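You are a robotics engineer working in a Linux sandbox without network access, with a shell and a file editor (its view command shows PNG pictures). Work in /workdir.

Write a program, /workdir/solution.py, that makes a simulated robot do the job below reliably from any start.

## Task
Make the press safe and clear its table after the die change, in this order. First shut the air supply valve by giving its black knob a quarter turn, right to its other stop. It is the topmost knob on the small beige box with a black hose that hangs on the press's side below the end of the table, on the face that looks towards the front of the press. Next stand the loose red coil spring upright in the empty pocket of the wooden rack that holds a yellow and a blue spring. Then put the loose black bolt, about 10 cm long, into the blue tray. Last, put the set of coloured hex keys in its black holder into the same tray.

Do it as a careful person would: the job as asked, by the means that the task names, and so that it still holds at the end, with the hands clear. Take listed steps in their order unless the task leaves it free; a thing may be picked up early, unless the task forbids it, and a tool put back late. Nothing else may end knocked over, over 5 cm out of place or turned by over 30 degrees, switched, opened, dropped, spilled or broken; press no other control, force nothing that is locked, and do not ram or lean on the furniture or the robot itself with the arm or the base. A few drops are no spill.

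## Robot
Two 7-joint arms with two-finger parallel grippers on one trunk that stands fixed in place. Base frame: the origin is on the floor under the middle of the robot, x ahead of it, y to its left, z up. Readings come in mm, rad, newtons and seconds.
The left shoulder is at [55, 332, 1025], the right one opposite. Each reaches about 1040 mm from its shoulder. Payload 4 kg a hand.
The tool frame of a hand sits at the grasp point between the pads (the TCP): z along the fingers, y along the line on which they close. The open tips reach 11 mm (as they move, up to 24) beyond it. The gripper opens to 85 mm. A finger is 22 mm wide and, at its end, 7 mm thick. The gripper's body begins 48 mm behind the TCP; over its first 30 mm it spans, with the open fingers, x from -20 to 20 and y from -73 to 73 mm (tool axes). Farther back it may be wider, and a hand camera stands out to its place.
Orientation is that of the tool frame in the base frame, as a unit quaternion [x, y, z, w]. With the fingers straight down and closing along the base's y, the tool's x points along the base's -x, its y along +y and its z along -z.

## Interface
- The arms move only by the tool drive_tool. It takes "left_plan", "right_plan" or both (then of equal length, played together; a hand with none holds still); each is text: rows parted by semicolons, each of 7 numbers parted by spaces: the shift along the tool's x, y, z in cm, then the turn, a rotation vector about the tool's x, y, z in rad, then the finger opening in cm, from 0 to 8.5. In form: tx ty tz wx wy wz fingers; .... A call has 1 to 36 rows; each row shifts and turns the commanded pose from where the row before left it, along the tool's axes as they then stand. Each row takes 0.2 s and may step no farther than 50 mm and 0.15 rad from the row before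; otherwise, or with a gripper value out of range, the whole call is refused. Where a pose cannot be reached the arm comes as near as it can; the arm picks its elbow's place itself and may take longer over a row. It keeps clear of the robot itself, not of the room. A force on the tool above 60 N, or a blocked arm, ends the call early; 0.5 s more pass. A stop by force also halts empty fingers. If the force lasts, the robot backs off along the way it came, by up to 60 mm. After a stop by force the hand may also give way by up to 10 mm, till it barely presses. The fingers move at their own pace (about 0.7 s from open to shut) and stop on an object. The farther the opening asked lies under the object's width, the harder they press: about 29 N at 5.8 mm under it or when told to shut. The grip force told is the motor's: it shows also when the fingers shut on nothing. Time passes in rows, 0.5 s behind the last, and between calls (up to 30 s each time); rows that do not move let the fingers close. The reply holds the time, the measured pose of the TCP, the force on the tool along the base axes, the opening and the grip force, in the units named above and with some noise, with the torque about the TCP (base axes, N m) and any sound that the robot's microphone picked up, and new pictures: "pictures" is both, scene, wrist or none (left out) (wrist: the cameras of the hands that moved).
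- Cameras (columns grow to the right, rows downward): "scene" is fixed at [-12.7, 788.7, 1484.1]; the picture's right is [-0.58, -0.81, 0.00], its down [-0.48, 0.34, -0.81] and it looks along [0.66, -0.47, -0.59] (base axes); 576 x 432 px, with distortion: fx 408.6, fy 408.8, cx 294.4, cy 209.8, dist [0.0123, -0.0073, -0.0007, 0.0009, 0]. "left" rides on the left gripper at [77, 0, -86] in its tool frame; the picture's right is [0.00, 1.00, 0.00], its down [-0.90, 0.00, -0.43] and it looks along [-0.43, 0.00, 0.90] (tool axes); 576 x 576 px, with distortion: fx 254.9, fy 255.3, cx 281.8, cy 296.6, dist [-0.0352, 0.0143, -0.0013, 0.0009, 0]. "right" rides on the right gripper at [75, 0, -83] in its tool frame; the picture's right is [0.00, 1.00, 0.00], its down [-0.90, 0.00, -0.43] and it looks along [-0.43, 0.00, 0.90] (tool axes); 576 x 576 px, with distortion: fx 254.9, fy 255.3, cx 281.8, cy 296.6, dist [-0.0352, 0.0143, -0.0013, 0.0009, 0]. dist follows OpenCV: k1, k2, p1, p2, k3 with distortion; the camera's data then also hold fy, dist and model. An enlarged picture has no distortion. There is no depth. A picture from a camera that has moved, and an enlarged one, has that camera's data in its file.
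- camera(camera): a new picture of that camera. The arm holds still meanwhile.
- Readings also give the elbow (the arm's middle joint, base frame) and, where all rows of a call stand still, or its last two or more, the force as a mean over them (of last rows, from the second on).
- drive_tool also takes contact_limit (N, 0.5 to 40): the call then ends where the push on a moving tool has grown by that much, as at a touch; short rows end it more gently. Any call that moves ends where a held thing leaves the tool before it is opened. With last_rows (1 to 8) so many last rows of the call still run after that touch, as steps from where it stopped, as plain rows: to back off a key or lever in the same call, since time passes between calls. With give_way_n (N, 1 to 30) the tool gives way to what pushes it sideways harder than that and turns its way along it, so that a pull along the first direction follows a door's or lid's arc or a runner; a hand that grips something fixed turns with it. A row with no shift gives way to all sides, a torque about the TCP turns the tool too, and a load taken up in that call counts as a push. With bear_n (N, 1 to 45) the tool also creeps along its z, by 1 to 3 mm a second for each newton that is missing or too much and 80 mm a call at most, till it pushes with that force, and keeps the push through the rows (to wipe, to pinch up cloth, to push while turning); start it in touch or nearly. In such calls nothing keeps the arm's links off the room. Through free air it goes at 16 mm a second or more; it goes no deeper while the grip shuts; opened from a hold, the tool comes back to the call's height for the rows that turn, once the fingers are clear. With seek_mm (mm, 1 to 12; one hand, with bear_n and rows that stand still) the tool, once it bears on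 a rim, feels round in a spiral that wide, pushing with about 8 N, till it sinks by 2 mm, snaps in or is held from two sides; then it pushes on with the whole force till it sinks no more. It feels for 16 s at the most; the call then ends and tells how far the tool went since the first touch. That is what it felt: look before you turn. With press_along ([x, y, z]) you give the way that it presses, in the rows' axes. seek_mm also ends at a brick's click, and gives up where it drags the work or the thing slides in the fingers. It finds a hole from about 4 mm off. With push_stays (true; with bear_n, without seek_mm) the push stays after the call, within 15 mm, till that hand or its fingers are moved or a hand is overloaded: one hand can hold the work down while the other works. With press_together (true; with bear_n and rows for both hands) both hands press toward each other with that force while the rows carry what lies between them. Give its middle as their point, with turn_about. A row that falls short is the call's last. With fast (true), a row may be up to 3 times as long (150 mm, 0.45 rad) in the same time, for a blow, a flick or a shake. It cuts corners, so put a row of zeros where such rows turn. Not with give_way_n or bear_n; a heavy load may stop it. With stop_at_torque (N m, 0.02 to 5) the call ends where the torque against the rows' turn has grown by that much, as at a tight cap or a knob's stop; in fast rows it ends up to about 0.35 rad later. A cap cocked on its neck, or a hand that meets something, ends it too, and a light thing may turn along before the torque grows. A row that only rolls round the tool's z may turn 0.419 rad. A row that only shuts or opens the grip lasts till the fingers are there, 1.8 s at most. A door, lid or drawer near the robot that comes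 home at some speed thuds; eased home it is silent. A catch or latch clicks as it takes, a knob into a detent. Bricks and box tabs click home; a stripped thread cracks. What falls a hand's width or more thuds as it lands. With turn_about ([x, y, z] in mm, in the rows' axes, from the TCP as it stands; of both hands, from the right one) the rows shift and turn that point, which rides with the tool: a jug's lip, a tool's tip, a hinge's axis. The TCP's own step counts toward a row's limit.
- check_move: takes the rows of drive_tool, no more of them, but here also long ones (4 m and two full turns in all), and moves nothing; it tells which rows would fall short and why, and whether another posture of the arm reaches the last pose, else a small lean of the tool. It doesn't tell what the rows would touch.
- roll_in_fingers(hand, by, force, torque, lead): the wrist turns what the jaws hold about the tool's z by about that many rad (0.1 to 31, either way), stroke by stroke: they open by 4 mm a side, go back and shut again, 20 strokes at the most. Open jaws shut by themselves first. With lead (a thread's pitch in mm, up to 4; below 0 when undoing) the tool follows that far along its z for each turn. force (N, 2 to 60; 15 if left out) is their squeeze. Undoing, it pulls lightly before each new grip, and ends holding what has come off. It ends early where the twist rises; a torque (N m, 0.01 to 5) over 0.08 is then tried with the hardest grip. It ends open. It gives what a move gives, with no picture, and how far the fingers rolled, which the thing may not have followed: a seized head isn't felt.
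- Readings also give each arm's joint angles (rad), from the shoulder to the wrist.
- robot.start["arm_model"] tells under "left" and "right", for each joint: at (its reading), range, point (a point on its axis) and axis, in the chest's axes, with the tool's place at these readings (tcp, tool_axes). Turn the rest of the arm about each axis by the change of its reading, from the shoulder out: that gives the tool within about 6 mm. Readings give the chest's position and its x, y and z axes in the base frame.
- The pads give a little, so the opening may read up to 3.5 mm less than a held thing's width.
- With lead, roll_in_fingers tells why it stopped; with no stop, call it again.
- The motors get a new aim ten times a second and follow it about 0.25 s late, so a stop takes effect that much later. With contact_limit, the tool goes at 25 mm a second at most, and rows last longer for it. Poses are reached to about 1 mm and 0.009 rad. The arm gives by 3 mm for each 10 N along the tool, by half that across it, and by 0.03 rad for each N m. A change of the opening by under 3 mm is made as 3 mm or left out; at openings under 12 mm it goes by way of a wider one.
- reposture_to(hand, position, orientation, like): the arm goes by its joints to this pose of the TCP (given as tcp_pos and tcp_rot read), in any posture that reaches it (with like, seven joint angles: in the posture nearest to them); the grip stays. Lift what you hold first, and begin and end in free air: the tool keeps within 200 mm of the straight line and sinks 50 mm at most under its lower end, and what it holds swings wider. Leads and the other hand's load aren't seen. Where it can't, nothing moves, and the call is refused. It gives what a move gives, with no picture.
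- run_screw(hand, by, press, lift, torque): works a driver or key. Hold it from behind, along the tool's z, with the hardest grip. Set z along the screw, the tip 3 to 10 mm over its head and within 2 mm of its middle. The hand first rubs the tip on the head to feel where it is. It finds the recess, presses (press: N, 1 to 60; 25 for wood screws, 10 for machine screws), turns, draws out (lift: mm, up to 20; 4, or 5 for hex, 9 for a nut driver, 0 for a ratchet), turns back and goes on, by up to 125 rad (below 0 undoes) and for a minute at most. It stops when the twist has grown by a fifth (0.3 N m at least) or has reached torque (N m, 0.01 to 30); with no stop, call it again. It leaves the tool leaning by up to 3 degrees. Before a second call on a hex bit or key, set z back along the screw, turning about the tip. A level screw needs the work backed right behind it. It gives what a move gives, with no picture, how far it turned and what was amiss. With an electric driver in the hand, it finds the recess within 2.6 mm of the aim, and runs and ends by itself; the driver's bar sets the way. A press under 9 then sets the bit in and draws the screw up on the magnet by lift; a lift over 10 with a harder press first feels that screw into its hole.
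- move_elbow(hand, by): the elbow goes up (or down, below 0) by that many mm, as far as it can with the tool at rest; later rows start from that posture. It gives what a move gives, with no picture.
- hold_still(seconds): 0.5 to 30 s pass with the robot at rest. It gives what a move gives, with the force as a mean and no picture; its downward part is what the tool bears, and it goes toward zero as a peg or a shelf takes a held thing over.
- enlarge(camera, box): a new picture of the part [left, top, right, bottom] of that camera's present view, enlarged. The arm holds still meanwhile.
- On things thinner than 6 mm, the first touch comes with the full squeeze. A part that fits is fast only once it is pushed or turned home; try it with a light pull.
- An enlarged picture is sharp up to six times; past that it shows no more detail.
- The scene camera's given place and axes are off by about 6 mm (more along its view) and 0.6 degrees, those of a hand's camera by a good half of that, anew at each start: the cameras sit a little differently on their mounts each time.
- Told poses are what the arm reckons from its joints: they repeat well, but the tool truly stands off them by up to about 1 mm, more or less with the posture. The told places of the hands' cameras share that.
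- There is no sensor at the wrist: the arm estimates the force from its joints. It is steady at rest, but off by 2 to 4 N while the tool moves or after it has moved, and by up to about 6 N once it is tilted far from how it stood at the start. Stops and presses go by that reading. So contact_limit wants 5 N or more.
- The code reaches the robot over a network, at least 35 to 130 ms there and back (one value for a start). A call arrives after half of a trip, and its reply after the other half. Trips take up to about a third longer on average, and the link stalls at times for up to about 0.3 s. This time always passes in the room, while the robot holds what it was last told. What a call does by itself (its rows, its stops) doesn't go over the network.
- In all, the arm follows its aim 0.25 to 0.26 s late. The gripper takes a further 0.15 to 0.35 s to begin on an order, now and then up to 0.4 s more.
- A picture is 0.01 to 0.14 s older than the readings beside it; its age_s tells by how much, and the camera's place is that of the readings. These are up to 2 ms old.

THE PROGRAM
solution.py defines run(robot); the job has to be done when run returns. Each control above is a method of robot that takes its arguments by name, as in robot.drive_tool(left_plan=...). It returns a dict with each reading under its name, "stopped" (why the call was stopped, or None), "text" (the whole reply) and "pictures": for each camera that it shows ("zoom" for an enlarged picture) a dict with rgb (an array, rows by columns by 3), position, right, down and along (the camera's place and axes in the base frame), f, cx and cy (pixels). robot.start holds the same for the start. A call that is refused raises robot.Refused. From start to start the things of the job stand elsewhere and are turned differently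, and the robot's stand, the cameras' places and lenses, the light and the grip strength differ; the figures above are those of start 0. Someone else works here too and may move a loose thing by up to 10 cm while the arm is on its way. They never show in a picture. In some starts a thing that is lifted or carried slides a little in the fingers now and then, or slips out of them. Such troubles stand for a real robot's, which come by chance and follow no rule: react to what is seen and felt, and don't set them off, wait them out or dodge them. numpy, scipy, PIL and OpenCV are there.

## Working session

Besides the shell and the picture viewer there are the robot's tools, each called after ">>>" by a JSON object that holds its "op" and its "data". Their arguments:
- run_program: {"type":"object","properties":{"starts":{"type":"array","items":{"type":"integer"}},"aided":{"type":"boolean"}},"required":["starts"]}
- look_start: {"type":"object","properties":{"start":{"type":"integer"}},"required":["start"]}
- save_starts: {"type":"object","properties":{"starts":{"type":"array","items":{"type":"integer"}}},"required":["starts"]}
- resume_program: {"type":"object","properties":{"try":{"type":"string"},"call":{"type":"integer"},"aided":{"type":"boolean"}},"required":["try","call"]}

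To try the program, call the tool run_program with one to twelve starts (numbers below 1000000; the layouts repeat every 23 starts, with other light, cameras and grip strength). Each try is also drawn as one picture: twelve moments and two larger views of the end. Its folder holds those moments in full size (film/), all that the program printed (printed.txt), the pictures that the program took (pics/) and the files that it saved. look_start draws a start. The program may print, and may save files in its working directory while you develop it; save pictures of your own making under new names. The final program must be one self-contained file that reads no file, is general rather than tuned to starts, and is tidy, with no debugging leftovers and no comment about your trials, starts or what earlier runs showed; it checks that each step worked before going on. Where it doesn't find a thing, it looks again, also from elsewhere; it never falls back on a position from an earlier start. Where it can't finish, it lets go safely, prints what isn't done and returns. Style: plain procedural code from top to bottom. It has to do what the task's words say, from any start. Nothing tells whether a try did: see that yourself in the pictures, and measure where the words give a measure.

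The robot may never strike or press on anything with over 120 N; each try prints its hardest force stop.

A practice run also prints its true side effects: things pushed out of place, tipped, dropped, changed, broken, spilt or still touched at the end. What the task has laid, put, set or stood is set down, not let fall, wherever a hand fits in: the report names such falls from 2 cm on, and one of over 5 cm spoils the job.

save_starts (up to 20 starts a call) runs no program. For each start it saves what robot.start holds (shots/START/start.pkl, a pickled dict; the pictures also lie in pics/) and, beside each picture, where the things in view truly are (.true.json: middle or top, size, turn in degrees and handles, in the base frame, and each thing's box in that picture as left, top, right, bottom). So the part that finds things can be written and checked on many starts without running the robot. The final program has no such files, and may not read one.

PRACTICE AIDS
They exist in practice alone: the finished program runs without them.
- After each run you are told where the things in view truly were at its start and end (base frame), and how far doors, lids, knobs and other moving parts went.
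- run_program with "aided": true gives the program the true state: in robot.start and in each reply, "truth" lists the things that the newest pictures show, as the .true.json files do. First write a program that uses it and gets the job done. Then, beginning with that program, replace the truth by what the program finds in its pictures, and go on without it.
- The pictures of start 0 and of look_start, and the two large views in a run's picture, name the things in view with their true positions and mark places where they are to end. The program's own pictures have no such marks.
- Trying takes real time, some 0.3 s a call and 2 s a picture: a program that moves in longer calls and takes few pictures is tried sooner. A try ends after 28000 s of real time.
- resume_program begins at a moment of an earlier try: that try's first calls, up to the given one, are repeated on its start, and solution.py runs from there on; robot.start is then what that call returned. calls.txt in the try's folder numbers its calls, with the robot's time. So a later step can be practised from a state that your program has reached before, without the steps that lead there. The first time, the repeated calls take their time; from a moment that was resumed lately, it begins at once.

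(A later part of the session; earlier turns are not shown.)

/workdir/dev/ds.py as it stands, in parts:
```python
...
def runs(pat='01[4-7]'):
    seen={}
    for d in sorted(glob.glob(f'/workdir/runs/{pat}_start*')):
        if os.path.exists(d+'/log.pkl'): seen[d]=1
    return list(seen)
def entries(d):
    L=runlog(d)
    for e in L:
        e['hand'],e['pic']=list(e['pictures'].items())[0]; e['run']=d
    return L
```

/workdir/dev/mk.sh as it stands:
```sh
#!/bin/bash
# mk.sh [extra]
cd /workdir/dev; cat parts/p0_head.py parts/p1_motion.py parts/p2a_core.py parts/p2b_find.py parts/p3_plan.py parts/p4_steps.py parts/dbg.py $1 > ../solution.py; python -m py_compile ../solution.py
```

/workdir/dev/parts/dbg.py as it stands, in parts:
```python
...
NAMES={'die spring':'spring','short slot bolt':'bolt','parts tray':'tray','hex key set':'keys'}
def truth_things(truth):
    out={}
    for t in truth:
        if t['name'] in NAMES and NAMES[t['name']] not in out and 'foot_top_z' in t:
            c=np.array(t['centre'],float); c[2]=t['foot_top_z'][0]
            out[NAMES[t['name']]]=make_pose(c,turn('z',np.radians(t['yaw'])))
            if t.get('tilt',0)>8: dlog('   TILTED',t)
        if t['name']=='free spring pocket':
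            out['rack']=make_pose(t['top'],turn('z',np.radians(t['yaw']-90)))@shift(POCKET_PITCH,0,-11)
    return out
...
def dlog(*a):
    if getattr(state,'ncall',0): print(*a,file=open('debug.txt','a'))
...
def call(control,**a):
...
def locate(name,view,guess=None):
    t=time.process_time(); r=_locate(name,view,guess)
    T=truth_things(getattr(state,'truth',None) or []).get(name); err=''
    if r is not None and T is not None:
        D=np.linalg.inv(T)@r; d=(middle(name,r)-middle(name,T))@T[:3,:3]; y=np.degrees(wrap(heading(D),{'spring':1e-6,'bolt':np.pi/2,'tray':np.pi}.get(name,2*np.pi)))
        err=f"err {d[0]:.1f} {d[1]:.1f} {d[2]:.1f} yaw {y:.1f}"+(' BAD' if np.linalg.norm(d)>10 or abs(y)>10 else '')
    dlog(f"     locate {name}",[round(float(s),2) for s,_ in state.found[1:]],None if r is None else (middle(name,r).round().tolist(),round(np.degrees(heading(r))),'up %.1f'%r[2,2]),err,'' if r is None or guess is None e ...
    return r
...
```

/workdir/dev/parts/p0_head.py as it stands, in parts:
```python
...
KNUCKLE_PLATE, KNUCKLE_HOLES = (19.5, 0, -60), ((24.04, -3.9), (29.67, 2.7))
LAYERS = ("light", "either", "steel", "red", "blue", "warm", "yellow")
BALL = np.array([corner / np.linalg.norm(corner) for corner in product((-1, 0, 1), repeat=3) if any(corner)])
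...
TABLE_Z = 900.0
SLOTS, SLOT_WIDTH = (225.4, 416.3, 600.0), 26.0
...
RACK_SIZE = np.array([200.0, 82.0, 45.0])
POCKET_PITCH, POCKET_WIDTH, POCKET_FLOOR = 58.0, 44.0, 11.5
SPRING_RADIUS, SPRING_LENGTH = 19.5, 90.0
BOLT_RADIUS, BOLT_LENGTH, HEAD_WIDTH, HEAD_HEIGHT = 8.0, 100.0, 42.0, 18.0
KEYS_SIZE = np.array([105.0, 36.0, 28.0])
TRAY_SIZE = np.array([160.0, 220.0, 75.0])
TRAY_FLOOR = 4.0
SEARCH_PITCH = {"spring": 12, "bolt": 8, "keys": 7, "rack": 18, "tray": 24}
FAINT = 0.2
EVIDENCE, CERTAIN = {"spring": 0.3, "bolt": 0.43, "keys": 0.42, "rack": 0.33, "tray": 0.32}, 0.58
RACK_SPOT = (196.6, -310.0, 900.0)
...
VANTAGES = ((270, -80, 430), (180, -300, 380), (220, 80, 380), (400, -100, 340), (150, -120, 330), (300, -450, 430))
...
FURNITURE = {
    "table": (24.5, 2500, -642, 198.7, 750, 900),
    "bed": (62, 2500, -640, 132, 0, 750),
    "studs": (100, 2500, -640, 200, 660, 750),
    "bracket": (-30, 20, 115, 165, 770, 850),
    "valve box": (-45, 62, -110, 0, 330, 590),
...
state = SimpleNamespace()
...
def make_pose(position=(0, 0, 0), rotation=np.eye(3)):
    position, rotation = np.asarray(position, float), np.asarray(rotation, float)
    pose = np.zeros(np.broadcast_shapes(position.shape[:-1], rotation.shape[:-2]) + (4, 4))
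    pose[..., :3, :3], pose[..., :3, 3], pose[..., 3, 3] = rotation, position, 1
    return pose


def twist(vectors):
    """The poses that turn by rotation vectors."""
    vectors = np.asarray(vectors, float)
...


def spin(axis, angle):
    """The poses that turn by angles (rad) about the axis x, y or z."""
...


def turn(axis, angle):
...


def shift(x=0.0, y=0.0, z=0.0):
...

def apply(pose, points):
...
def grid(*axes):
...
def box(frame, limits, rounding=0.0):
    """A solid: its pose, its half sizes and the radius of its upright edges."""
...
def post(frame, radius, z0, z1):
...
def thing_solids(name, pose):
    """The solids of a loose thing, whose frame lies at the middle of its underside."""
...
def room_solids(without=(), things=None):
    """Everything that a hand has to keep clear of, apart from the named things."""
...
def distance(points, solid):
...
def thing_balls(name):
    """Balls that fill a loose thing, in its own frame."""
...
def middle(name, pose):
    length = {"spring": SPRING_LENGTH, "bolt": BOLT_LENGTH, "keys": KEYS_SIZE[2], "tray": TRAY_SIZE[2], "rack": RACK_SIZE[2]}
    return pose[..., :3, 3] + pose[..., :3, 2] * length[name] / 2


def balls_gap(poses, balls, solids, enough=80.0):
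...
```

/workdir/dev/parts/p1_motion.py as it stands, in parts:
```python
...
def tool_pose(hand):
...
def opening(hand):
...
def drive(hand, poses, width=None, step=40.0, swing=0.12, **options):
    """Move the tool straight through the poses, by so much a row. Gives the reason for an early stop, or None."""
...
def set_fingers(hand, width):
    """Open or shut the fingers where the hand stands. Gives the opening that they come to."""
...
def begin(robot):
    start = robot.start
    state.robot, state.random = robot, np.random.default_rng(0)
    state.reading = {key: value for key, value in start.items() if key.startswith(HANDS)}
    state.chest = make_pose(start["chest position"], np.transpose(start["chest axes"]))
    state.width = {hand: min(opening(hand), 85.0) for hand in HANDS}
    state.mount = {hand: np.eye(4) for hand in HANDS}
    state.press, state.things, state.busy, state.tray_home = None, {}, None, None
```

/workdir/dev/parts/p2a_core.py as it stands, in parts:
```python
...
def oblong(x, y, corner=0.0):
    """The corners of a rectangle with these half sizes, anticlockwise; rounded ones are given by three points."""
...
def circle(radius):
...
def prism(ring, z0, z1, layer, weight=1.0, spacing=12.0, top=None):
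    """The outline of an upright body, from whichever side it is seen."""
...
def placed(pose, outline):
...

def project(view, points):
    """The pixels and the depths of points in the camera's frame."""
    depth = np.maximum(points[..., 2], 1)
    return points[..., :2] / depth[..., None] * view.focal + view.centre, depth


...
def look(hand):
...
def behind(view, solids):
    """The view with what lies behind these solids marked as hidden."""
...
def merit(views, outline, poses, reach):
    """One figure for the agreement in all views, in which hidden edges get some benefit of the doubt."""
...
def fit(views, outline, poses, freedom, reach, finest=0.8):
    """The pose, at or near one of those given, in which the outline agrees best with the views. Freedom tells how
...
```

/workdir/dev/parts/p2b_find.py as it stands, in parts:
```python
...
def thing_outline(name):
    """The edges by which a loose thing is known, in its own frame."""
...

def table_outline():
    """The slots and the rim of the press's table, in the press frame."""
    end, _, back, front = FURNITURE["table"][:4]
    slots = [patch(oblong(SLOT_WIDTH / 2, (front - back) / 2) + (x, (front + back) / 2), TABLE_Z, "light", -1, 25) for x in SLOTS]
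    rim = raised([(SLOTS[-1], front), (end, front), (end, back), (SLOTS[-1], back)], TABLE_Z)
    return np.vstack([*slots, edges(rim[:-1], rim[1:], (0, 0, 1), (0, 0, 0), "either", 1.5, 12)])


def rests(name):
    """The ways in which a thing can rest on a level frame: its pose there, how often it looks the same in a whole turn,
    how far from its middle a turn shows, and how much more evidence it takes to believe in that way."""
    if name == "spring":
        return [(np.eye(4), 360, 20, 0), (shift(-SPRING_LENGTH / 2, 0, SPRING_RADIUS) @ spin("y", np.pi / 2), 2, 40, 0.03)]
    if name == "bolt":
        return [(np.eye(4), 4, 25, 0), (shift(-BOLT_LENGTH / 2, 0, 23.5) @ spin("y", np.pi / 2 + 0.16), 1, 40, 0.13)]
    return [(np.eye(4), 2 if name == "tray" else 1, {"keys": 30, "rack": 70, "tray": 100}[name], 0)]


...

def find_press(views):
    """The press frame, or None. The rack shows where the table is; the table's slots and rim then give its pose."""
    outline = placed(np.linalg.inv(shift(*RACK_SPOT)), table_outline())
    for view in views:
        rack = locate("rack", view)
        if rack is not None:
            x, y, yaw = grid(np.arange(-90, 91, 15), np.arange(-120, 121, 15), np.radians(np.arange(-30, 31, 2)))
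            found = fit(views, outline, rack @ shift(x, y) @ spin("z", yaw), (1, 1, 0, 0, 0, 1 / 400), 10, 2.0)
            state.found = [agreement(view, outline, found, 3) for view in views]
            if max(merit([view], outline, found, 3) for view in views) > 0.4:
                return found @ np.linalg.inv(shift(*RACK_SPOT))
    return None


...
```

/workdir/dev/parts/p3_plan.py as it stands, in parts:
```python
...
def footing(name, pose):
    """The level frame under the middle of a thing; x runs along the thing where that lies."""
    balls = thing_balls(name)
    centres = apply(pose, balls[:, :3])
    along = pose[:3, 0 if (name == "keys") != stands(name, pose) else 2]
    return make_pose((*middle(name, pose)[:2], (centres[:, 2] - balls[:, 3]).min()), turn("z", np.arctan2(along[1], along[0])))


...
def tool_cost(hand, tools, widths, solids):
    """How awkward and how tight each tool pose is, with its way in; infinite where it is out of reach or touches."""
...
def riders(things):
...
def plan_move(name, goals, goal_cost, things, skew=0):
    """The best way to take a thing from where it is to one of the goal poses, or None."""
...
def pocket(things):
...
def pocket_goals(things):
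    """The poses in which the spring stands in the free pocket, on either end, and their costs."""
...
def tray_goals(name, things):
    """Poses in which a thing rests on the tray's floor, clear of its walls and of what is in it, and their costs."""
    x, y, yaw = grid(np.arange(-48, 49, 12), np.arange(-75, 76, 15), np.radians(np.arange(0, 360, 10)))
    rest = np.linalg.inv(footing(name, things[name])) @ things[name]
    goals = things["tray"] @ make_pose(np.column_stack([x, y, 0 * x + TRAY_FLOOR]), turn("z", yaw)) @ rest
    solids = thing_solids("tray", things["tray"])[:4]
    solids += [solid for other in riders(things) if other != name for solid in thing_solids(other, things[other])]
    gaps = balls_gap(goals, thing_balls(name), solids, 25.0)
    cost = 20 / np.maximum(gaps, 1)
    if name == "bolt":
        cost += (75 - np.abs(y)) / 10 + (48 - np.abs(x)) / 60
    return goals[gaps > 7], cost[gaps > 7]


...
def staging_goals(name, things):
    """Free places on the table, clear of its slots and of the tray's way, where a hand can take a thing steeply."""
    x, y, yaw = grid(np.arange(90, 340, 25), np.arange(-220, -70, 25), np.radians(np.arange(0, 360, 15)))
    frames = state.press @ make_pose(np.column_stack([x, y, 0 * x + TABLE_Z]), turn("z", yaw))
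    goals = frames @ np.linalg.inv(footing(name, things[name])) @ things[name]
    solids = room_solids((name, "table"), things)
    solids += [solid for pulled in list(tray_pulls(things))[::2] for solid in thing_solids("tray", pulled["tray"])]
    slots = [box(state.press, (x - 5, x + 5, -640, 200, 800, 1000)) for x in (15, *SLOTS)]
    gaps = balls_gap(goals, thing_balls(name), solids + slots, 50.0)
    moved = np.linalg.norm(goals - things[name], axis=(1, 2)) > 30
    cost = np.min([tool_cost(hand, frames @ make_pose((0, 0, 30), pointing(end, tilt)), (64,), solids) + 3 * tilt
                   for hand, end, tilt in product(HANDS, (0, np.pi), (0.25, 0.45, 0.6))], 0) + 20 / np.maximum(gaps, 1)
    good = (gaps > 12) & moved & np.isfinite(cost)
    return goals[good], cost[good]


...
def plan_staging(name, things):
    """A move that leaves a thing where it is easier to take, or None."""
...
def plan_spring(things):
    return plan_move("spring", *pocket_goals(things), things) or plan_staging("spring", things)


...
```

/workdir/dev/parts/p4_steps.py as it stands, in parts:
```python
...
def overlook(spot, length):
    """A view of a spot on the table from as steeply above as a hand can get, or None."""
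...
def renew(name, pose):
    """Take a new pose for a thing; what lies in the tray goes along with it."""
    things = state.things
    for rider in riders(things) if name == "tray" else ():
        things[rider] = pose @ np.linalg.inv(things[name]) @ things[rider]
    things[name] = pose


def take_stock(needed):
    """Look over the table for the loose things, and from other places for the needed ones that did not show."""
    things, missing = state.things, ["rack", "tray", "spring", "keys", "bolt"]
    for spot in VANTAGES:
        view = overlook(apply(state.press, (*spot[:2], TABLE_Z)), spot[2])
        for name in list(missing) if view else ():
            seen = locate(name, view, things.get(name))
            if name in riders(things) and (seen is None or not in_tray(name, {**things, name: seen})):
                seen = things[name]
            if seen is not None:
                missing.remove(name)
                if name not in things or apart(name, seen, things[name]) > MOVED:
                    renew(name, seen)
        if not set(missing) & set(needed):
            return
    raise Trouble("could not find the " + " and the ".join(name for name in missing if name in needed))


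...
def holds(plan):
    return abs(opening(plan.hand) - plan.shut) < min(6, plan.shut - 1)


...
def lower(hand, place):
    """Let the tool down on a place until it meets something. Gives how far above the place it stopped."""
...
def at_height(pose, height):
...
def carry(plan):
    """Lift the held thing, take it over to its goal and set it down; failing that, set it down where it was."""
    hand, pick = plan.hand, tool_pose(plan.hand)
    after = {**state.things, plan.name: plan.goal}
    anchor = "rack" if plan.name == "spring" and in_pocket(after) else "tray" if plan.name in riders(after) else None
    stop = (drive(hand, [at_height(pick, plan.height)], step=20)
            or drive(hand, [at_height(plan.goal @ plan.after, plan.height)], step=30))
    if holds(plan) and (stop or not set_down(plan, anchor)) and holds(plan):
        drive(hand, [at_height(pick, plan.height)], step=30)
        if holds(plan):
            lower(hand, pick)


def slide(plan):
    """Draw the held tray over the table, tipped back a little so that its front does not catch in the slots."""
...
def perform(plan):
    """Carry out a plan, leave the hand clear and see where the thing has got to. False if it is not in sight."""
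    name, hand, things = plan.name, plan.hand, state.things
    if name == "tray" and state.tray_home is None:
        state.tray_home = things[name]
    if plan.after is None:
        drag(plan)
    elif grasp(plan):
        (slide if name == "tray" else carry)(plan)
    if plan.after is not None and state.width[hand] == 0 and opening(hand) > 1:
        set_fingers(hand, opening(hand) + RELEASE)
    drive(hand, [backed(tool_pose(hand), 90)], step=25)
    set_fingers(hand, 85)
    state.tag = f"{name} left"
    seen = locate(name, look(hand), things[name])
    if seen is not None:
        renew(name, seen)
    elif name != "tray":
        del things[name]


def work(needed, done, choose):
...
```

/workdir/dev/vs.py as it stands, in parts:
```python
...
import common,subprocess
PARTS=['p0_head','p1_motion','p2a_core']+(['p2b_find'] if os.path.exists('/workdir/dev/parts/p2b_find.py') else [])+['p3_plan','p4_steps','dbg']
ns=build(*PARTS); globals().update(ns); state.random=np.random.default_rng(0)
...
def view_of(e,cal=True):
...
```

View /workdir/dev/t_keys.png

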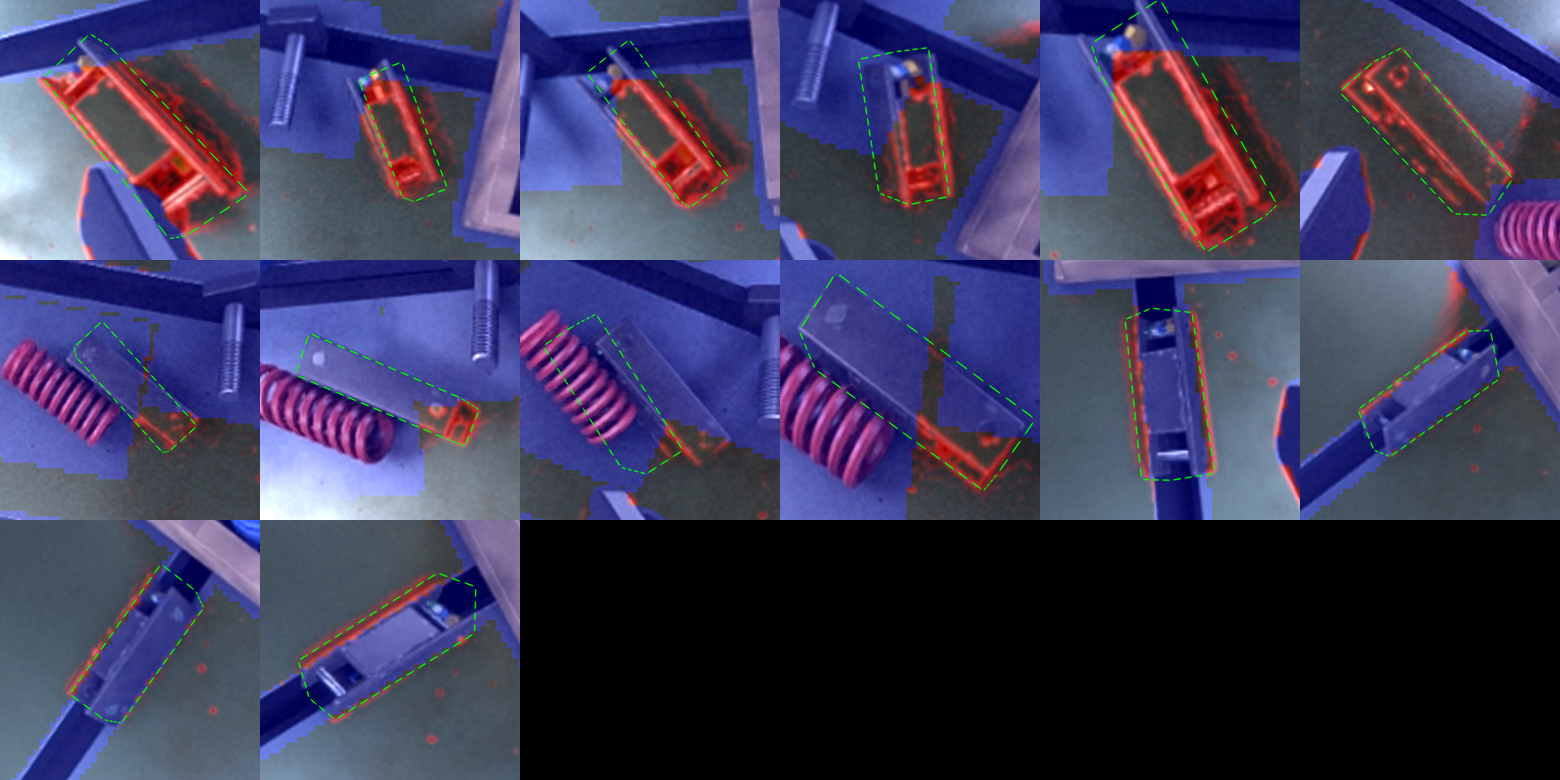

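```bash
cd /workdir/dev; cp -r parts parts_v1; python - <<'E'
def sub(p,*pairs):
    s=open('parts/'+p).read()
    for a,b in pairs:
        assert s.count(a)==1,(p,a,s.count(a))
        s=s.replace(a,b)
    open('parts/'+p,'w').write(s)
sub('p0_head.py',
 ('"warm", "yellow")','"warm", "yellow", "rough")'),
 ('"tray": 0.32}, 0.58','"tray": 0.32, "toppled": 0.3}, 0.58'),
 ('TRAY_FLOOR = 4.0\n','TRAY_FLOOR = 4.0\nHEIGHTS = {"spring": SPRING_LENGTH, "bolt": BOLT_LENGTH, "keys": KEYS_SIZE[2], "tray": TRAY_SIZE[2], "rack": RACK_SIZE[2]}\nSCATTER = 130.0\n'),
 ('''    length = {"spring": SPRING_LENGTH, "bolt": BOLT_LENGTH, "keys": KEYS_SIZE[2], "tray": TRAY_SIZE[2], "rack": RACK_SIZE[2]}
    return pose[..., :3, 3] + pose[..., :3, 2] * length[name] / 2''','''    return pose[..., :3, 3] + pose[..., :3, 2] * HEIGHTS[name] / 2'''))
sub('p1_motion.py',('state.press, state.things, state.busy, state.tray_home = None, {}, None, None','state.press, state.things, state.fallen, state.busy, state.tray_home = None, {}, {}, None, None'))
s=open('parts/p2b_find.py').read()
a=s.index('def rests(name)'); b=s.index('def find_press')
s=s[:a]+'''def rests(name, toppled):
    """The ways in which a thing can rest on a level frame: its pose there, how often it looks the same in a whole turn,
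    and the points of it that are sunk in a slot. The spring is so easily seen that it is always sought in all ways."""
    if toppled:
        ways = {"spring": [], "bolt": [("y", 99, 15.5, 1), ("y", 90, 8, 1), ("y", 65, 17, 1)],
                "keys": [("x", 180, 14, 2), ("x", 90, 18, 2), ("x", 146, 9, 1)]}[name]
    elif name == "spring":
        ways = [("y", 0, SPRING_LENGTH / 2, 360), ("y", 90, SPRING_RADIUS, 2), ("y", 90, 14.5, 2)]
    else:
        ways = [("y", 0, HEIGHTS[name] / 2, {"bolt": 4, "tray": 2}.get(name, 1))]
    for axis, angle, height, alike in ways:
        pose = shift(z=height) @ spin(axis, np.radians(angle)) @ shift(z=-HEIGHTS[name] / 2)
        balls = thing_balls(name) if angle else np.zeros((0, 4))
        centres = apply(pose, balls[:, :3])
        yield SimpleNamespace(pose=pose, alike=alike, sunk=centres[centres[:, 2] < balls[:, 3] - 4.5])


def ground(name, view, pitch):
    """A grid of the places in or near a view on which a thing could rest."""
    x, y, z = grid(np.arange(200, 1500, pitch), np.arange(-1100, 1100, pitch), [TABLE_Z])
    places = np.column_stack([x, y, z])
    pixels, depth = project(view, apply(np.linalg.inv(view.camera), places))
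    places = places[(depth > 30) & (np.abs(pixels - view.centre).max(1) < (1.2 + 12 * pitch / depth) * view.focal[0])]
    if state.press is not None:
        places = places[distance(places, box(state.press, (24, 640, -642, 198, 0, 1000))) < 10]
    if name in ("spring", "bolt", "keys") and "tray" in state.things:
        places[distance(places, thing_solids("tray", state.things["tray"])[-1]) < 1, 2] += TRAY_FLOOR
    if name == "spring" and "rack" in state.things:
        places[distance(places, post(pocket(state.things), 20, -50, 0)) < 0, 2] += POCKET_FLOOR
    return places


def search(name, view, toppled, near=None):
    """For each way in which a thing can rest: the merit of its likeliest poses, which look alike, and those poses.
    They are sought close to a given pose; else everywhere, or round the place of its fall if it has toppled."""
    (pitch, lever), found = SEARCH_STEPS[name], []
    for rest in rests(name, toppled):
        if near is None:
            places = ground(name, view, pitch)
            places = places[np.linalg.norm(places - state.fallen[name], axis=1) < SCATTER] if toppled else places
            yaws = np.linspace(0, 2 * np.pi / rest.alike, int(2 * np.pi / rest.alike * lever / pitch) + 1, endpoint=False)
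            frames = make_pose(places[:, None], turn("z", yaws)).reshape(-1, 4, 4)
        else:
            frames = near @ np.linalg.inv(rest.pose) @ shift(*grid(*[(-pitch / 2, 0, pitch / 2)] * 2))
            frames = frames[(frames[:, 2, 2] > 0.999) & (frames[:, 2, 3] > TABLE_Z - 1)]
        if len(rest.sunk):
            across = apply(np.linalg.inv(state.press) @ frames, rest.sunk)[..., :1] - SLOTS
            frames = frames[np.abs(across).min(-1).max(-1) < 10]
        if len(frames):
            outline = placed(rest.pose, toppled_outline(name) if toppled else thing_outline(name))
            frame = fit([view], outline, frames, (1, 1, 0, 0, 0, 1 / lever), 0.55 * pitch, 1.0)
            poses = frame @ spin("z", np.arange(rest.alike) * 2 * np.pi / rest.alike) @ rest.pose
            found.append((merit([view], outline, frame, 1.5) + 0.03 * bool(len(rest.sunk)), poses))
    return found


def view_for(name, view, toppled):
    """The view with all marked as hidden that hides a thing, or that it would not stand out against."""
    skipped = [name, *(riders(state.things) if name == "tray" else ())]
    others = {other: thing_solids(other, pose) for other, pose in state.things.items() if other not in skipped}
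    if name != "bolt" and not toppled:
        return behind(view, sum(others.values(), []))
    dark = others.pop("keys", []) + [box(state.press, FURNITURE[part]) for part in ("clamp", "step block", "slot nut")]
    dark += [box(state.press, (x - SLOT_WIDTH / 2, x + SLOT_WIDTH / 2, -642, 199, TABLE_Z - 3, TABLE_Z - 3)) for x in SLOTS]
    if toppled:
        dark += others.pop("tray", [])[:4] + sum(others.values(), [])
    plain = behind(view, [(pose, half + 3, 0) for pose, half, _ in dark]).clear == view.clear
    view = behind(view, sum(others.values(), []))
    if toppled:
        table = behind(view, [box(state.press, (30, 640, -636, 193, TABLE_Z - 1, TABLE_Z))]).clear < 1e5
        plain = ndimage.minimum_filter(plain & table & (view.clear > 0), 5)
        view.layers = np.concatenate([view.layers, [roughness(view.layers[0], plain)]])
    view.clear *= plain
    return view


def locate(name, view, guess=None):
    """The pose of a loose thing in a view, or None. Where it is expected, a little less evidence is enough."""
    state.found = []
    for toppled in (False, True) if name in state.fallen else (False,):
        masked, found = view_for(name, view, toppled), [(EVIDENCE["toppled" if toppled else name], None)]
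        if guess is not None:
            found += [(score + 0.07, poses) for score, poses in search(name, masked, toppled, guess)]
        if found[-1][0] < CERTAIN or name == "spring" and name in state.fallen:
            found += search(name, masked, toppled)
        state.found += found
        _, poses = max(found, key=lambda item: item[0])
        if poses is not None:
            return poses[0 if guess is None else np.argmin(np.linalg.norm(poses - guess, axis=(1, 2)))]
    return None


'''+s[b:]
s=s.replace('''def table_outline():''','''def toppled_outline(name):
    """The edges by which the bolt or the keys are known when they do not show their usual face."""
    if name == "bolt":
        return np.vstack([prism(circle(BOLT_RADIUS + 1.5), HEAD_HEIGHT, BOLT_LENGTH + 1, "rough", 1, 7),
                          prism(circle(BOLT_RADIUS), HEAD_HEIGHT, BOLT_LENGTH, "either", 0.5, 7),
                          prism(oblong(HEAD_WIDTH / 2, HEAD_WIDTH / 2), 0, HEAD_HEIGHT, "steel", -0.6, 8)])
    x, y, z = KEYS_SIZE / (2, 2, 1)
    return np.vstack([prism(oblong(x + 2, y + 2), -2, z + 2, "rough", 1, 9), prism(oblong(x, y), 0, z, "steel", -1, 9)])


def table_outline():''')
open('parts/p2b_find.py','w').write(s)
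sub('p0_head.py',('SEARCH_PITCH = {"spring": 12, "bolt": 8, "keys": 7, "rack": 18, "tray": 24}','SEARCH_STEPS = {"spring": (12, 40), "bolt": (8, 35), "keys": (7, 32), "rack": (18, 70), "tray": (24, 100)}'))
sub('p2a_core.py',('def project(view, points):','''def roughness(light, plain):
    """How many sharp edges there are round each pixel, within the part of a picture that should be plain."""
    slope = np.hypot(*np.gradient(light))
    grain = np.median(slope[plain]) if plain.any() else 0
    return cv2.GaussianBlur(np.clip((slope - 2.5 * grain) / 0.12, 0, 1) * plain, (0, 0), 1.0).astype(np.float32)


def project(view, points):'''))
sub('p3_plan.py',
 ('''    return make_pose((*middle(name, pose)[:2], (centres[:, 2] - balls[:, 3]).min()), turn("z", np.arctan2(along[1], along[0])))
''','''    floor = max((centres[:, 2] - balls[:, 3]).min(), TABLE_Z)
    return make_pose((*middle(name, pose)[:2], floor), turn("z", np.arctan2(along[1], along[0])))


def plain_rest(name, pose):
    """The pose on a level frame without slots that is most like the way a thing rests now."""
    poses = [rest.pose for toppled in (False, True) for rest in rests(name, toppled) if not len(rest.sunk)]
    return max(poses, key=lambda rest: rest[2, :3] @ pose[2, :3])
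'''),
 ('''    rest = np.linalg.inv(footing(name, things[name])) @ things[name]
    goals = things["tray"] @ make_pose(np.column_stack([x, y, 0 * x + TRAY_FLOOR]), turn("z", yaw)) @ rest
''','''    goals = things["tray"] @ shift(x, y, TRAY_FLOOR) @ spin("z", yaw) @ plain_rest(name, things[name])
'''),
 ('''    frames = state.press @ make_pose(np.column_stack([x, y, 0 * x + TABLE_Z]), turn("z", yaw))
    goals = frames @ np.linalg.inv(footing(name, things[name])) @ things[name]
''','''    frames = state.press @ shift(x, y, TABLE_Z) @ spin("z", yaw)
    goals = frames @ plain_rest(name, things[name])
'''))
sub('p4_steps.py',
 ('''    things[name] = pose

''','''    things[name] = pose
    if name in state.fallen:
        state.fallen[name] = middle(name, pose)
        if pose[2, 2] > 0.99:
            del state.fallen[name]

'''),
 ('''    for spot in VANTAGES:
        view = overlook(apply(state.press, (*spot[:2], TABLE_Z)), spot[2])
''','''    spots = [(apply(state.press, (x, y, TABLE_Z)), length) for x, y, length in VANTAGES]
    spots[1:1] = [(place, 260) for name, place in state.fallen.items() if name in needed]
    for spot, length in spots:
        view = overlook(spot, length)
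'''),
 ('''    return abs(opening(plan.hand) - plan.shut) < min(6, plan.shut - 1)''',
  '''    squeezes = state.reading[plan.hand + "_gripper_force"] > 8
    return squeezes and abs(opening(plan.hand) - plan.shut) < min(12, plan.shut - 1)'''),
 ('''        if holds(plan):
            lower(hand, pick)
''','''        if holds(plan):
            lower(hand, pick)
    if not holds(plan):
        state.things[plan.name] = make_pose((tool_pose(hand) - pick)[:3, 3] * (1, 1, 0)) @ origin
'''),
 ('''    hand, pick = plan.hand, tool_pose(plan.hand)
''','''    hand, pick, origin = plan.hand, tool_pose(plan.hand), state.things[plan.name]
'''),
 ('''    state.tag = f"{name} left"
''','''    if name != "tray":
        state.fallen[name] = middle(name, things[name])
    state.tag = f"{name} left"
'''))
E
python - <<'E'
s=open('/workdir/dev/parts/dbg.py').read()
s=s.replace("            if t.get('tilt',0)>8: dlog('   TILTED',t)\n","            TILT[NAMES[t['name']]]=t\n").replace("def truth_things","TILT={}\ndef truth_things")
s=s.replace("""        err=f"err""","""        tilt=TILT.get(name,{}).get('tilt',0)
        if tilt>8: d=middle(name,r)-TILT[name]['centre']; y=0
        err=f"err""").replace("""else '')
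    dlog(f"     locate""","""else '')+(f' tilt {tilt}' if tilt>8 else '')
    dlog(f"     locate""").replace("[round(float(s),2) for s,_ in state.found[1:]]","[round(float(s),2) for s,p in state.found if p is not None]")
open('/workdir/dev/parts/dbg.py','w').write(s)
E
cat > f9.py <<'E'
from vs import *
import sys
name=sys.argv[1]
for d in runs('022')+['/workdir/runs/021_start28']:
    for e in entries(d):
        if not(e['tag'] in('tstock',name+' dropped',name+' tclose') or d.endswith('28') and e['call'] in(130,133,135,140)): continue
        t=[t for t in e['truth'] if NAMES.get(t['name'])==name]
        if not t or t[0].get('tilt',0)<8 or name=='spring' and t[0]['centre'][2]>956: continue
        t=t[0]; v=view_of(e); state.press=e['press']; state.things={k:p for k,p in e['things'].items() if k in('rack','tray')}
        for u in e['truth']:
            n=NAMES.get(u['name'])
            if n in('keys','bolt','spring') and n!=name and n not in state.things and u['centre'][2]<956 and (u.get('tilt',0)<40 or n=='keys'): state.things[n]=make_pose((*u['centre'][:2],900),turn('z',np.radians(u['yaw'])))
        state.fallen={name:np.array(t['centre'])+(30,20,0)}; state.truth=None; t0=time.time()
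        r=locate(name,v)
        print(d[-2:],e['tag'][-7:],t['tilt'],[round(float(s),2) for s,p in state.found if p is not None],r is not None and ((middle(name,r)-t['centre']).round(),round(np.degrees(np.arccos(r[2,2])))),'%.0fs'%(time.time()-t0),flush=True)
E
(python f9.py bolt > o1.txt) & (python f9.py keys; python f9.py spring) > o2.txt; wait; cat o1.txt o2.txt
```

```text
49 dropped 65 [0.33, 0.48, 0.51, 0.5] (array([-1.,  1., -9.]), 90) 5s
49 tstock 65 [0.3, 0.37, 0.45, 0.46] (array([2., 1., 0.]), 65) 4s
49 tstock 65 [0.34, 0.36, 0.36, 0.43] (array([ 1., -0.,  0.]), 65) 4s
49 tstock 65 [0.33, 0.39, 0.44, 0.45] (array([0., 1., 0.]), 65) 4s
49  tclose 65 [0.3, 0.36, 0.38, 0.41] (array([0., 1., 0.]), 65) 4s
50 dropped 90 [0.33, 0.46, 0.54, 0.49] (array([0., 0., 0.]), 90) 5s
50 tstock 90 [0.36, 0.47, 0.55, 0.49] (array([1., 0., 0.]), 90) 4s
50 tstock 90 [0.28, 0.32, 0.43, 0.35] (array([  1., -15.,   0.]), 90) 5s
50 tstock 90 [0.27, 0.44, 0.48, 0.45] (array([ 1., -1.,  0.]), 90) 4s
50  tclose 90 [0.35, 0.42, 0.51, 0.44] (array([ 1., -0.,  0.]), 90) 5s
58 dropped 68 [0.28, 0.46, 0.54, 0.5] (array([ 5.,  4., -8.]), 90) 5s
58 tstock 68 [0.37, 0.51, 0.55, 0.51] (array([ 5.,  4., -8.]), 90) 5s
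58 tstock 68 [0.62] (array([  -5., -185.,   34.]), 0) 2s
58 tstock 68 [0.34, 0.44, 0.47, 0.43] (array([12.,  3., -8.]), 90) 4s
58  tclose 68 [0.45] (array([-201.,  154.,   34.]), 0) 1s
59 dropped 90 [0.34, 0.54, 0.58, 0.53] (array([1., 1., 0.]), 90) 5s
59 tstock 63 [0.32, 0.48, 0.51, 0.47] (array([ 16.,   3., -10.]), 90) 5s
59 tstock 63 [0.35, 0.47, 0.44, 0.46] (array([21.,  8., -2.]), 99) 4s
59 tstock 63 [0.3, 0.47, 0.52, 0.43] (array([ 16.,  -3., -10.]), 90) 4s
59  tclose 63 [0.34, 0.52, 0.54, 0.49] (array([ 11.,   1., -10.]), 90) 4s
61 dropped 65 [0.35, 0.47, 0.49, 0.49] (array([-5., -0., -9.]), 90) 5s
61 tstock 65 [0.47] (array([-50., 148.,  33.]), 0) 2s
61 tstock 65 [0.32, 0.3, 0.31, 0.38] (array([-2.,  1.,  0.]), 65) 5s
61 tstock 65 [0.28, 0.33, 0.38, 0.39] (array([-1.,  2.,  0.]), 65) 4s
61  tclose 65 [0.33, 0.35, 0.37, 0.37] (array([-5.,  0.,  0.]), 65) 4s
49 dropped 180 [0.27, 0.4, 0.34, 0.21] (array([ 2., -1.,  0.]), 180) 8s
49 tstock 180 [0.29, 0.34, 0.37, 0.22] (array([-2., -9.,  4.]), 90) 10s
49 tstock 180 [0.28, 0.37, 0.41, 0.22] (array([-3.,  1.,  4.]), 90) 7s
49 tstock 180 [0.28, 0.28, 0.3, 0.21] False 7s
49  tclose 180 [0.32, 0.42, 0.32, 0.2] (array([-2., -7.,  0.]), 180) 7s
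61 dropped 90 [0.25, 0.33, 0.38, 0.18] (array([-4., -1.,  0.]), 90) 11s
61 tstock 90 [0.34, 0.58, 0.4, 0.24] (array([-14.,  45.,  -4.]), 180) 10s
61 tstock 90 [0.26, 0.66, 0.45, 0.21] (array([-13.,  47.,  -4.]), 180) 7s
61 tstock 90 [0.28, 0.48, 0.44, 0.29] (array([-14.,  41.,  -4.]), 180) 7s
61  tclose 90 [0.22, 0.51, 0.45, 0.21] (array([-12.,  44.,  -4.]), 180) 6s
28 ys left 146 [0.23, 0.42, 0.37, 0.55] (array([1., 2., 0.]), 146) 10s
28 stock 146 [0.25, 0.28, 0.27, 0.33] (array([-8.,  2.,  0.]), 146) 8s
28 stock 146 [0.28, 0.36, 0.35, 0.4] (array([-1., -5.,  0.]), 146) 8s
28 stock 146 [0.26, 0.33, 0.28, 0.46] (array([2., 3., 0.]), 146) 6s
46 dropped 90 [0.36, 0.71, 0.26] (array([ 0., -0.,  2.]), 90) 2s
46 tstock 90 [0.45, 0.77, 0.2] (array([ 1., -1.,  2.]), 90) 2s
46 tstock 90 [0.18, 0.61, 0.27] (array([ 2., -1.,  2.]), 90) 2s
46 tstock 90 [0.27, 0.76, 0.2] (array([-0., -1.,  2.]), 90) 1s
46  tclose 90 [0.25, 0.77, 0.19] (array([-0., -1.,  2.]), 90) 1s
50 dropped 26 [0.43, 0.48, 0.27] (array([ 11., -11., -28.]), 90) 2s
50 tstock 26 [0.31, 0.48, 0.15] (array([ 14.,  10., -28.]), 90) 2s
50 tstock 26 [0.27, 0.49, 0.19] (array([ 13.,  24., -28.]), 90) 1s
50 tstock 26 [0.34, 0.51, 0.15] (array([  8., -15., -28.]), 90) 1s
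50  tclose 26 [0.36, 0.39, 0.2] (array([ 13.,   1., -28.]), 90) 1s
53 dropped 90 [0.59, 0.72, 0.15] (array([1., 3., 2.]), 90) 1s
53 tstock 90 [0.25, 0.71, 0.15] (array([-2.,  2.,  2.]), 90) 2s
53 tstock 90 [0.38, 0.72, 0.15] (array([-0.,  3.,  2.]), 90) 2s
53 tstock 90 [0.3, 0.54, 0.24] (array([-4.,  1.,  2.]), 90) 1s
53  tclose 90 [0.22, 0.68, 0.15] (array([-1., -0.,  2.]), 90) 2s
56 dropped 90 [0.46, 0.67, 0.7] (array([ 3., -0.,  2.]), 90) 2s
56 tstock 90 [0.29, 0.73, 0.77] (array([1., 0., 2.]), 90) 2s
56 tstock 90 [0.32, 0.56, 0.61] (array([ 1., -3.,  2.]), 90) 2s
56 tstock 90 [0.22, 0.79, 0.8] (array([-3.,  2.,  2.]), 90) 1s
56  tclose 90 [0.23, 0.52, 0.61] (array([-3., -0.,  2.]), 90) 2s
58 dropped 90 [0.22, 0.8, 0.15] (array([1., 1., 2.]), 90) 2s
58 tstock 90 [0.56, 0.8, 0.15] (array([1., 0., 2.]), 90) 2s
58 tstock 90 [0.4, 0.7, 0.15] (array([ 2., -1.,  2.]), 90) 2s
58 tstock 90 [0.5, 0.8, 0.15] (array([-0.,  1.,  2.]), 90) 1s
58  tclose 90 [0.22, 0.75, 0.15] (array([ 0., -0.,  2.]), 90) 1s
59 dropped 75 [0.29, 0.7, 0.41] (array([  2.,   3., -10.]), 90) 2s
59 tstock 75 [0.26, 0.7, 0.15] (array([  3.,   3., -10.]), 90) 2s
59 tstock 75 [0.24, 0.69, 0.28] (array([  6.,   6., -10.]), 90) 1s
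59 tstock 75 [0.3, 0.62, 0.18] (array([  4.,   1., -10.]), 90) 2s
59  tclose 75 [0.24, 0.63, 0.15] (array([  2.,   3., -10.]), 90) 1s
61 dropped 90 [0.24, 0.76, 0.15] (array([-1., -0.,  2.]), 90) 2s
61 tstock 90 [0.45, 0.63, 0.15] (array([-2., -1.,  2.]), 90) 2s
61 tstock 90 [0.43, 0.63, 0.15] (array([-1., -3.,  2.]), 90) 1s
61 tstock 90 [0.31, 0.76, 0.15] (array([-1., -0.,  2.]), 90) 2s
61  tclose 90 [0.18, 0.77, 0.15] (array([-2., -1.,  2.]), 90) 1s
```

```bash
cd /workdir/dev; cat > ed.py <<'E'
def sub(p,*pairs):
    s=open('/workdir/dev/parts/'+p).read()
    for a,b in pairs:
        assert s.count(a)==1,(p,a,s.count(a))
        s=s.replace(a,b)
    open('/workdir/dev/parts/'+p,'w').write(s)
E
python - <<'E'
from ed import sub
s=open('parts/p2b_find.py').read()
a=s.index('def rests(name'); b=s.index('def ground')
s=s[:a]+'''def rests(name, ways):
    """For ways of resting: the thing's pose on a level frame, and the points of it that are then sunk in a slot."""
    for axis, angle, height, alike, favour in ways:
        pose = shift(z=height) @ spin(axis, np.radians(angle)) @ shift(z=-HEIGHTS[name] / 2)
        balls = thing_balls(name) if angle else np.zeros((0, 4))
        centres = apply(pose, balls[:, :3])
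        yield SimpleNamespace(pose=pose, alike=alike, favour=favour, sunk=centres[centres[:, 2] < balls[:, 3] - 4.5])


'''+s[b:]
open('parts/p2b_find.py','w').write(s)
sub('p2b_find.py',
 ('''def search(name, view, toppled, near=None):
    """For each way in which a thing can rest: the merit of its likeliest poses, which look alike, and those poses.
    They are sought close to a given pose; else everywhere, or round the place of its fall if it has toppled."""
    (pitch, lever), found = SEARCH_STEPS[name], []
    for rest in rests(name, toppled):
''','''def search(name, view, ways, toppled, near=None):
    """For each way of resting: the merit of a thing's likeliest poses, which look alike, and those poses.
    They are sought close to a given pose; else everywhere, or round the place of its fall if it has toppled."""
    (pitch, lever), found = SEARCH_STEPS[name], []
    for rest in rests(name, ways):
'''),
 ('0.03 * bool(len(rest.sunk))','rest.favour'),
 ('''    for toppled in (False, True) if name in state.fallen else (False,):
        masked, found = view_for(name, view, toppled), [(EVIDENCE["toppled" if toppled else name], None)]
        if guess is not None:
            found += [(score + 0.07, poses) for score, poses in search(name, masked, toppled, guess)]
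        if found[-1][0] < CERTAIN or name == "spring" and name in state.fallen:
            found += search(name, masked, toppled)
''','''    rounds = [(USUAL_RESTS[name], False, CERTAIN)]
    if name in state.fallen:
        rounds = [(USUAL_RESTS[name] + ODD_RESTS[name], False, 0.8)] if name == "spring" else rounds + [(ODD_RESTS[name], True, CERTAIN)]
    for ways, toppled, enough in rounds:
        masked, found = view_for(name, view, toppled), [(EVIDENCE["toppled" if toppled else name], None)]
        if guess is not None:
            found += [(score + 0.07, poses) for score, poses in search(name, masked, ways, toppled, guess)]
        if found[-1][0] < enough:
            found += search(name, masked, ways, toppled)
'''))
sub('p0_head.py',('SCATTER = 130.0\n','''SCATTER = 130.0
# Ways of resting: tipped about which axis by how many degrees, the height of the middle, how often the thing looks
# the same in a whole turn, and how much that way is favoured. The odd ways are those of a thing that has fallen.
USUAL_RESTS = {"spring": [("y", 0, 45, 360, 0), ("y", 90, 18, 2, 0), ("y", 90, 12, 2, 0.03)], "bolt": [("y", 0, 50, 4, 0)],
               "keys": [("y", 0, 14, 1, 0)], "rack": [("y", 0, 22.5, 1, 0)], "tray": [("y", 0, 37.5, 2, 0)]}
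ODD_RESTS = {"spring": [("y", 25, 48, 1, -0.1), ("y", 48, 43, 1, -0.1), ("y", 70, 32, 1, -0.1)],
             "bolt": [("y", 99, 15.5, 1, 0), ("y", 90, 8, 1, 0.03), ("y", 65, 17, 1, 0.05)],
             "keys": [("x", 180, 14, 2, 0), ("x", 90, 18, 2, 0), ("x", 146, 9, 1, 0.03)]}
'''))
sub('p3_plan.py',
 ('''    poses = [rest.pose for toppled in (False, True) for rest in rests(name, toppled) if not len(rest.sunk)]
''','''    poses = [rest.pose for rest in rests(name, USUAL_RESTS[name] + ODD_RESTS[name]) if not rest.favour]
'''),
 ('''    return plan_move("spring", *pocket_goals(things), things) or plan_staging("spring", things)''',
  '''    """A move of the spring into its pocket; where it leans on something, first one to a free place."""
    leans = 0.1 < abs(things["spring"][2, 2]) < 0.98
    return not leans and plan_move("spring", *pocket_goals(things), things) or plan_staging("spring", things)'''))
E
cat > tumble.py <<'E'

_carry=carry
DONE=set()
def carry(plan):
    name,h,things=plan.name,plan.hand,state.things
    if name in DONE: return _carry(plan)
    DONE.add(name); rng=state.rng
    mode={'spring':rng.choice(['slot','flat'],p=[.3,.7]),'bolt':'slot','keys':rng.choice(['slot','flat'],p=[.3,.7])}[name]
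    x,y,yaw=grid(SLOTS[0]+np.array([-17,-12,12,17]) if mode=='slot' else np.array([130,160,290,320]),np.arange(-220,40,20),np.radians(np.arange(0,360,15)) if name!='keys' or mode=='flat' else np.radians([80,90,100,260,270,280]))
    goals=state.press@make_pose(np.column_stack([x,y,0*x+TABLE_Z]),turn('z',yaw))
    gaps=balls_gap(goals,thing_balls(name),room_solids((name,'table')),70.)
    tilt=rng.uniform(.05,.2,len(x)) if mode=='slot' else rng.uniform(.6,.85,len(x))
    a=rng.uniform(0,2*np.pi,len(x))
    ax=goals[:,:3,0]*np.sign(a-np.pi)[:,None] if name=='keys' else np.column_stack([np.cos(a),np.sin(a),0*a])
    c=make_pose(middle(name,goals))
    tools=shift(z=80 if mode=='slot' or name=='keys' else 30)@c@twist(ax*tilt[:,None])@np.linalg.inv(c)@goals@plan.after
    cost=tool_cost(h,tools,(85,),room_solids((name,)))+rng.random(len(x))+np.where(gaps>35,20/np.maximum(gaps,1),np.inf)+np.linalg.norm((tools-tool_pose(h))[:,:3,:3],axis=(1,2))
    k=np.argmin(cost)
    if not np.isfinite(cost[k]): print('nodrop',end=' '); return _carry(plan)
    top=max(plan.height,tool_pose(h)[2,3]+60,tools[k][2,3])
    drive(h,[at_height(tool_pose(h),top)],step=20)
    if not holds(plan): return
    drive(h,[at_height(tools[k],top),tools[k]])
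    set_fingers(h,85); things[name]=goals[k]
    state.tag=f'{name} dropped'; call('hold_still',seconds=1.5); look(h)
    t=[t for t in state.truth if NAMES.get(t['name'])==name]
    print(f'<{name} {mode}',t and t[0].get('tilt',0),end='> ')
def shut_valve():
    state.rng=np.random.default_rng(int(state.robot.start['pictures']['scene']['rgb'].sum())%100000)
E
./mk.sh tumble.py; python f9.py spring | grep -E "^5[09]|^53"
```

```text
50 dropped 26 [0.42, 0.49, 0.24, 0.6, 0.44, 0.39] (array([0., 1., 0.]), 25) 7s
50 tstock 26 [0.31, 0.47, 0.15, 0.59, 0.42, 0.4] (array([2., 1., 0.]), 25) 7s
50 tstock 26 [0.27, 0.48, 0.17, 0.51, 0.39, 0.38] (array([ 1., -2.,  0.]), 25) 6s
50 tstock 26 [0.34, 0.51, 0.16, 0.63, 0.44, 0.38] (array([ 3., -1.,  0.]), 25) 4s
50  tclose 26 [0.36, 0.39, 0.19, 0.66, 0.36, 0.31] (array([1., 0., 0.]), 25) 5s
53 dropped 90 [0.59, 0.7, 0.26, 0.41, 0.43, 0.5] (array([1., 4., 0.]), 90) 5s
53 tstock 90 [0.25, 0.7, 0.15, 0.48, 0.62, 0.6] (array([-1.,  2.,  0.]), 90) 6s
53 tstock 90 [0.39, 0.71, 0.19, 0.47, 0.48, 0.53] (array([0., 4., 0.]), 90) 6s
53 tstock 90 [0.3, 0.54, 0.23, 0.2, 0.32, 0.4] (array([-3.,  1.,  0.]), 90) 4s
53  tclose 90 [0.22, 0.67, 0.15, 0.34, 0.4, 0.53] (array([-1., -0.,  0.]), 90) 5s
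59 dropped 75 [0.3, 0.69, 0.41, 0.46, 0.57, 0.65] (array([  3.,   3., -11.]), 90) 6s
59 tstock 75 [0.25, 0.69, 0.15, 0.42, 0.6, 0.64] (array([  4.,   3., -11.]), 90) 6s
59 tstock 75 [0.24, 0.68, 0.15, 0.22, 0.36, 0.57] (array([  7.,   7., -11.]), 90) 5s
59 tstock 75 [0.3, 0.63, 0.18, 0.45, 0.49, 0.56] (array([  5.,   0., -11.]), 90) 5s
59  tclose 75 [0.25, 0.61, 0.17, 0.34, 0.46, 0.69] (array([-1.,  1.,  3.]), 70) 5s
```

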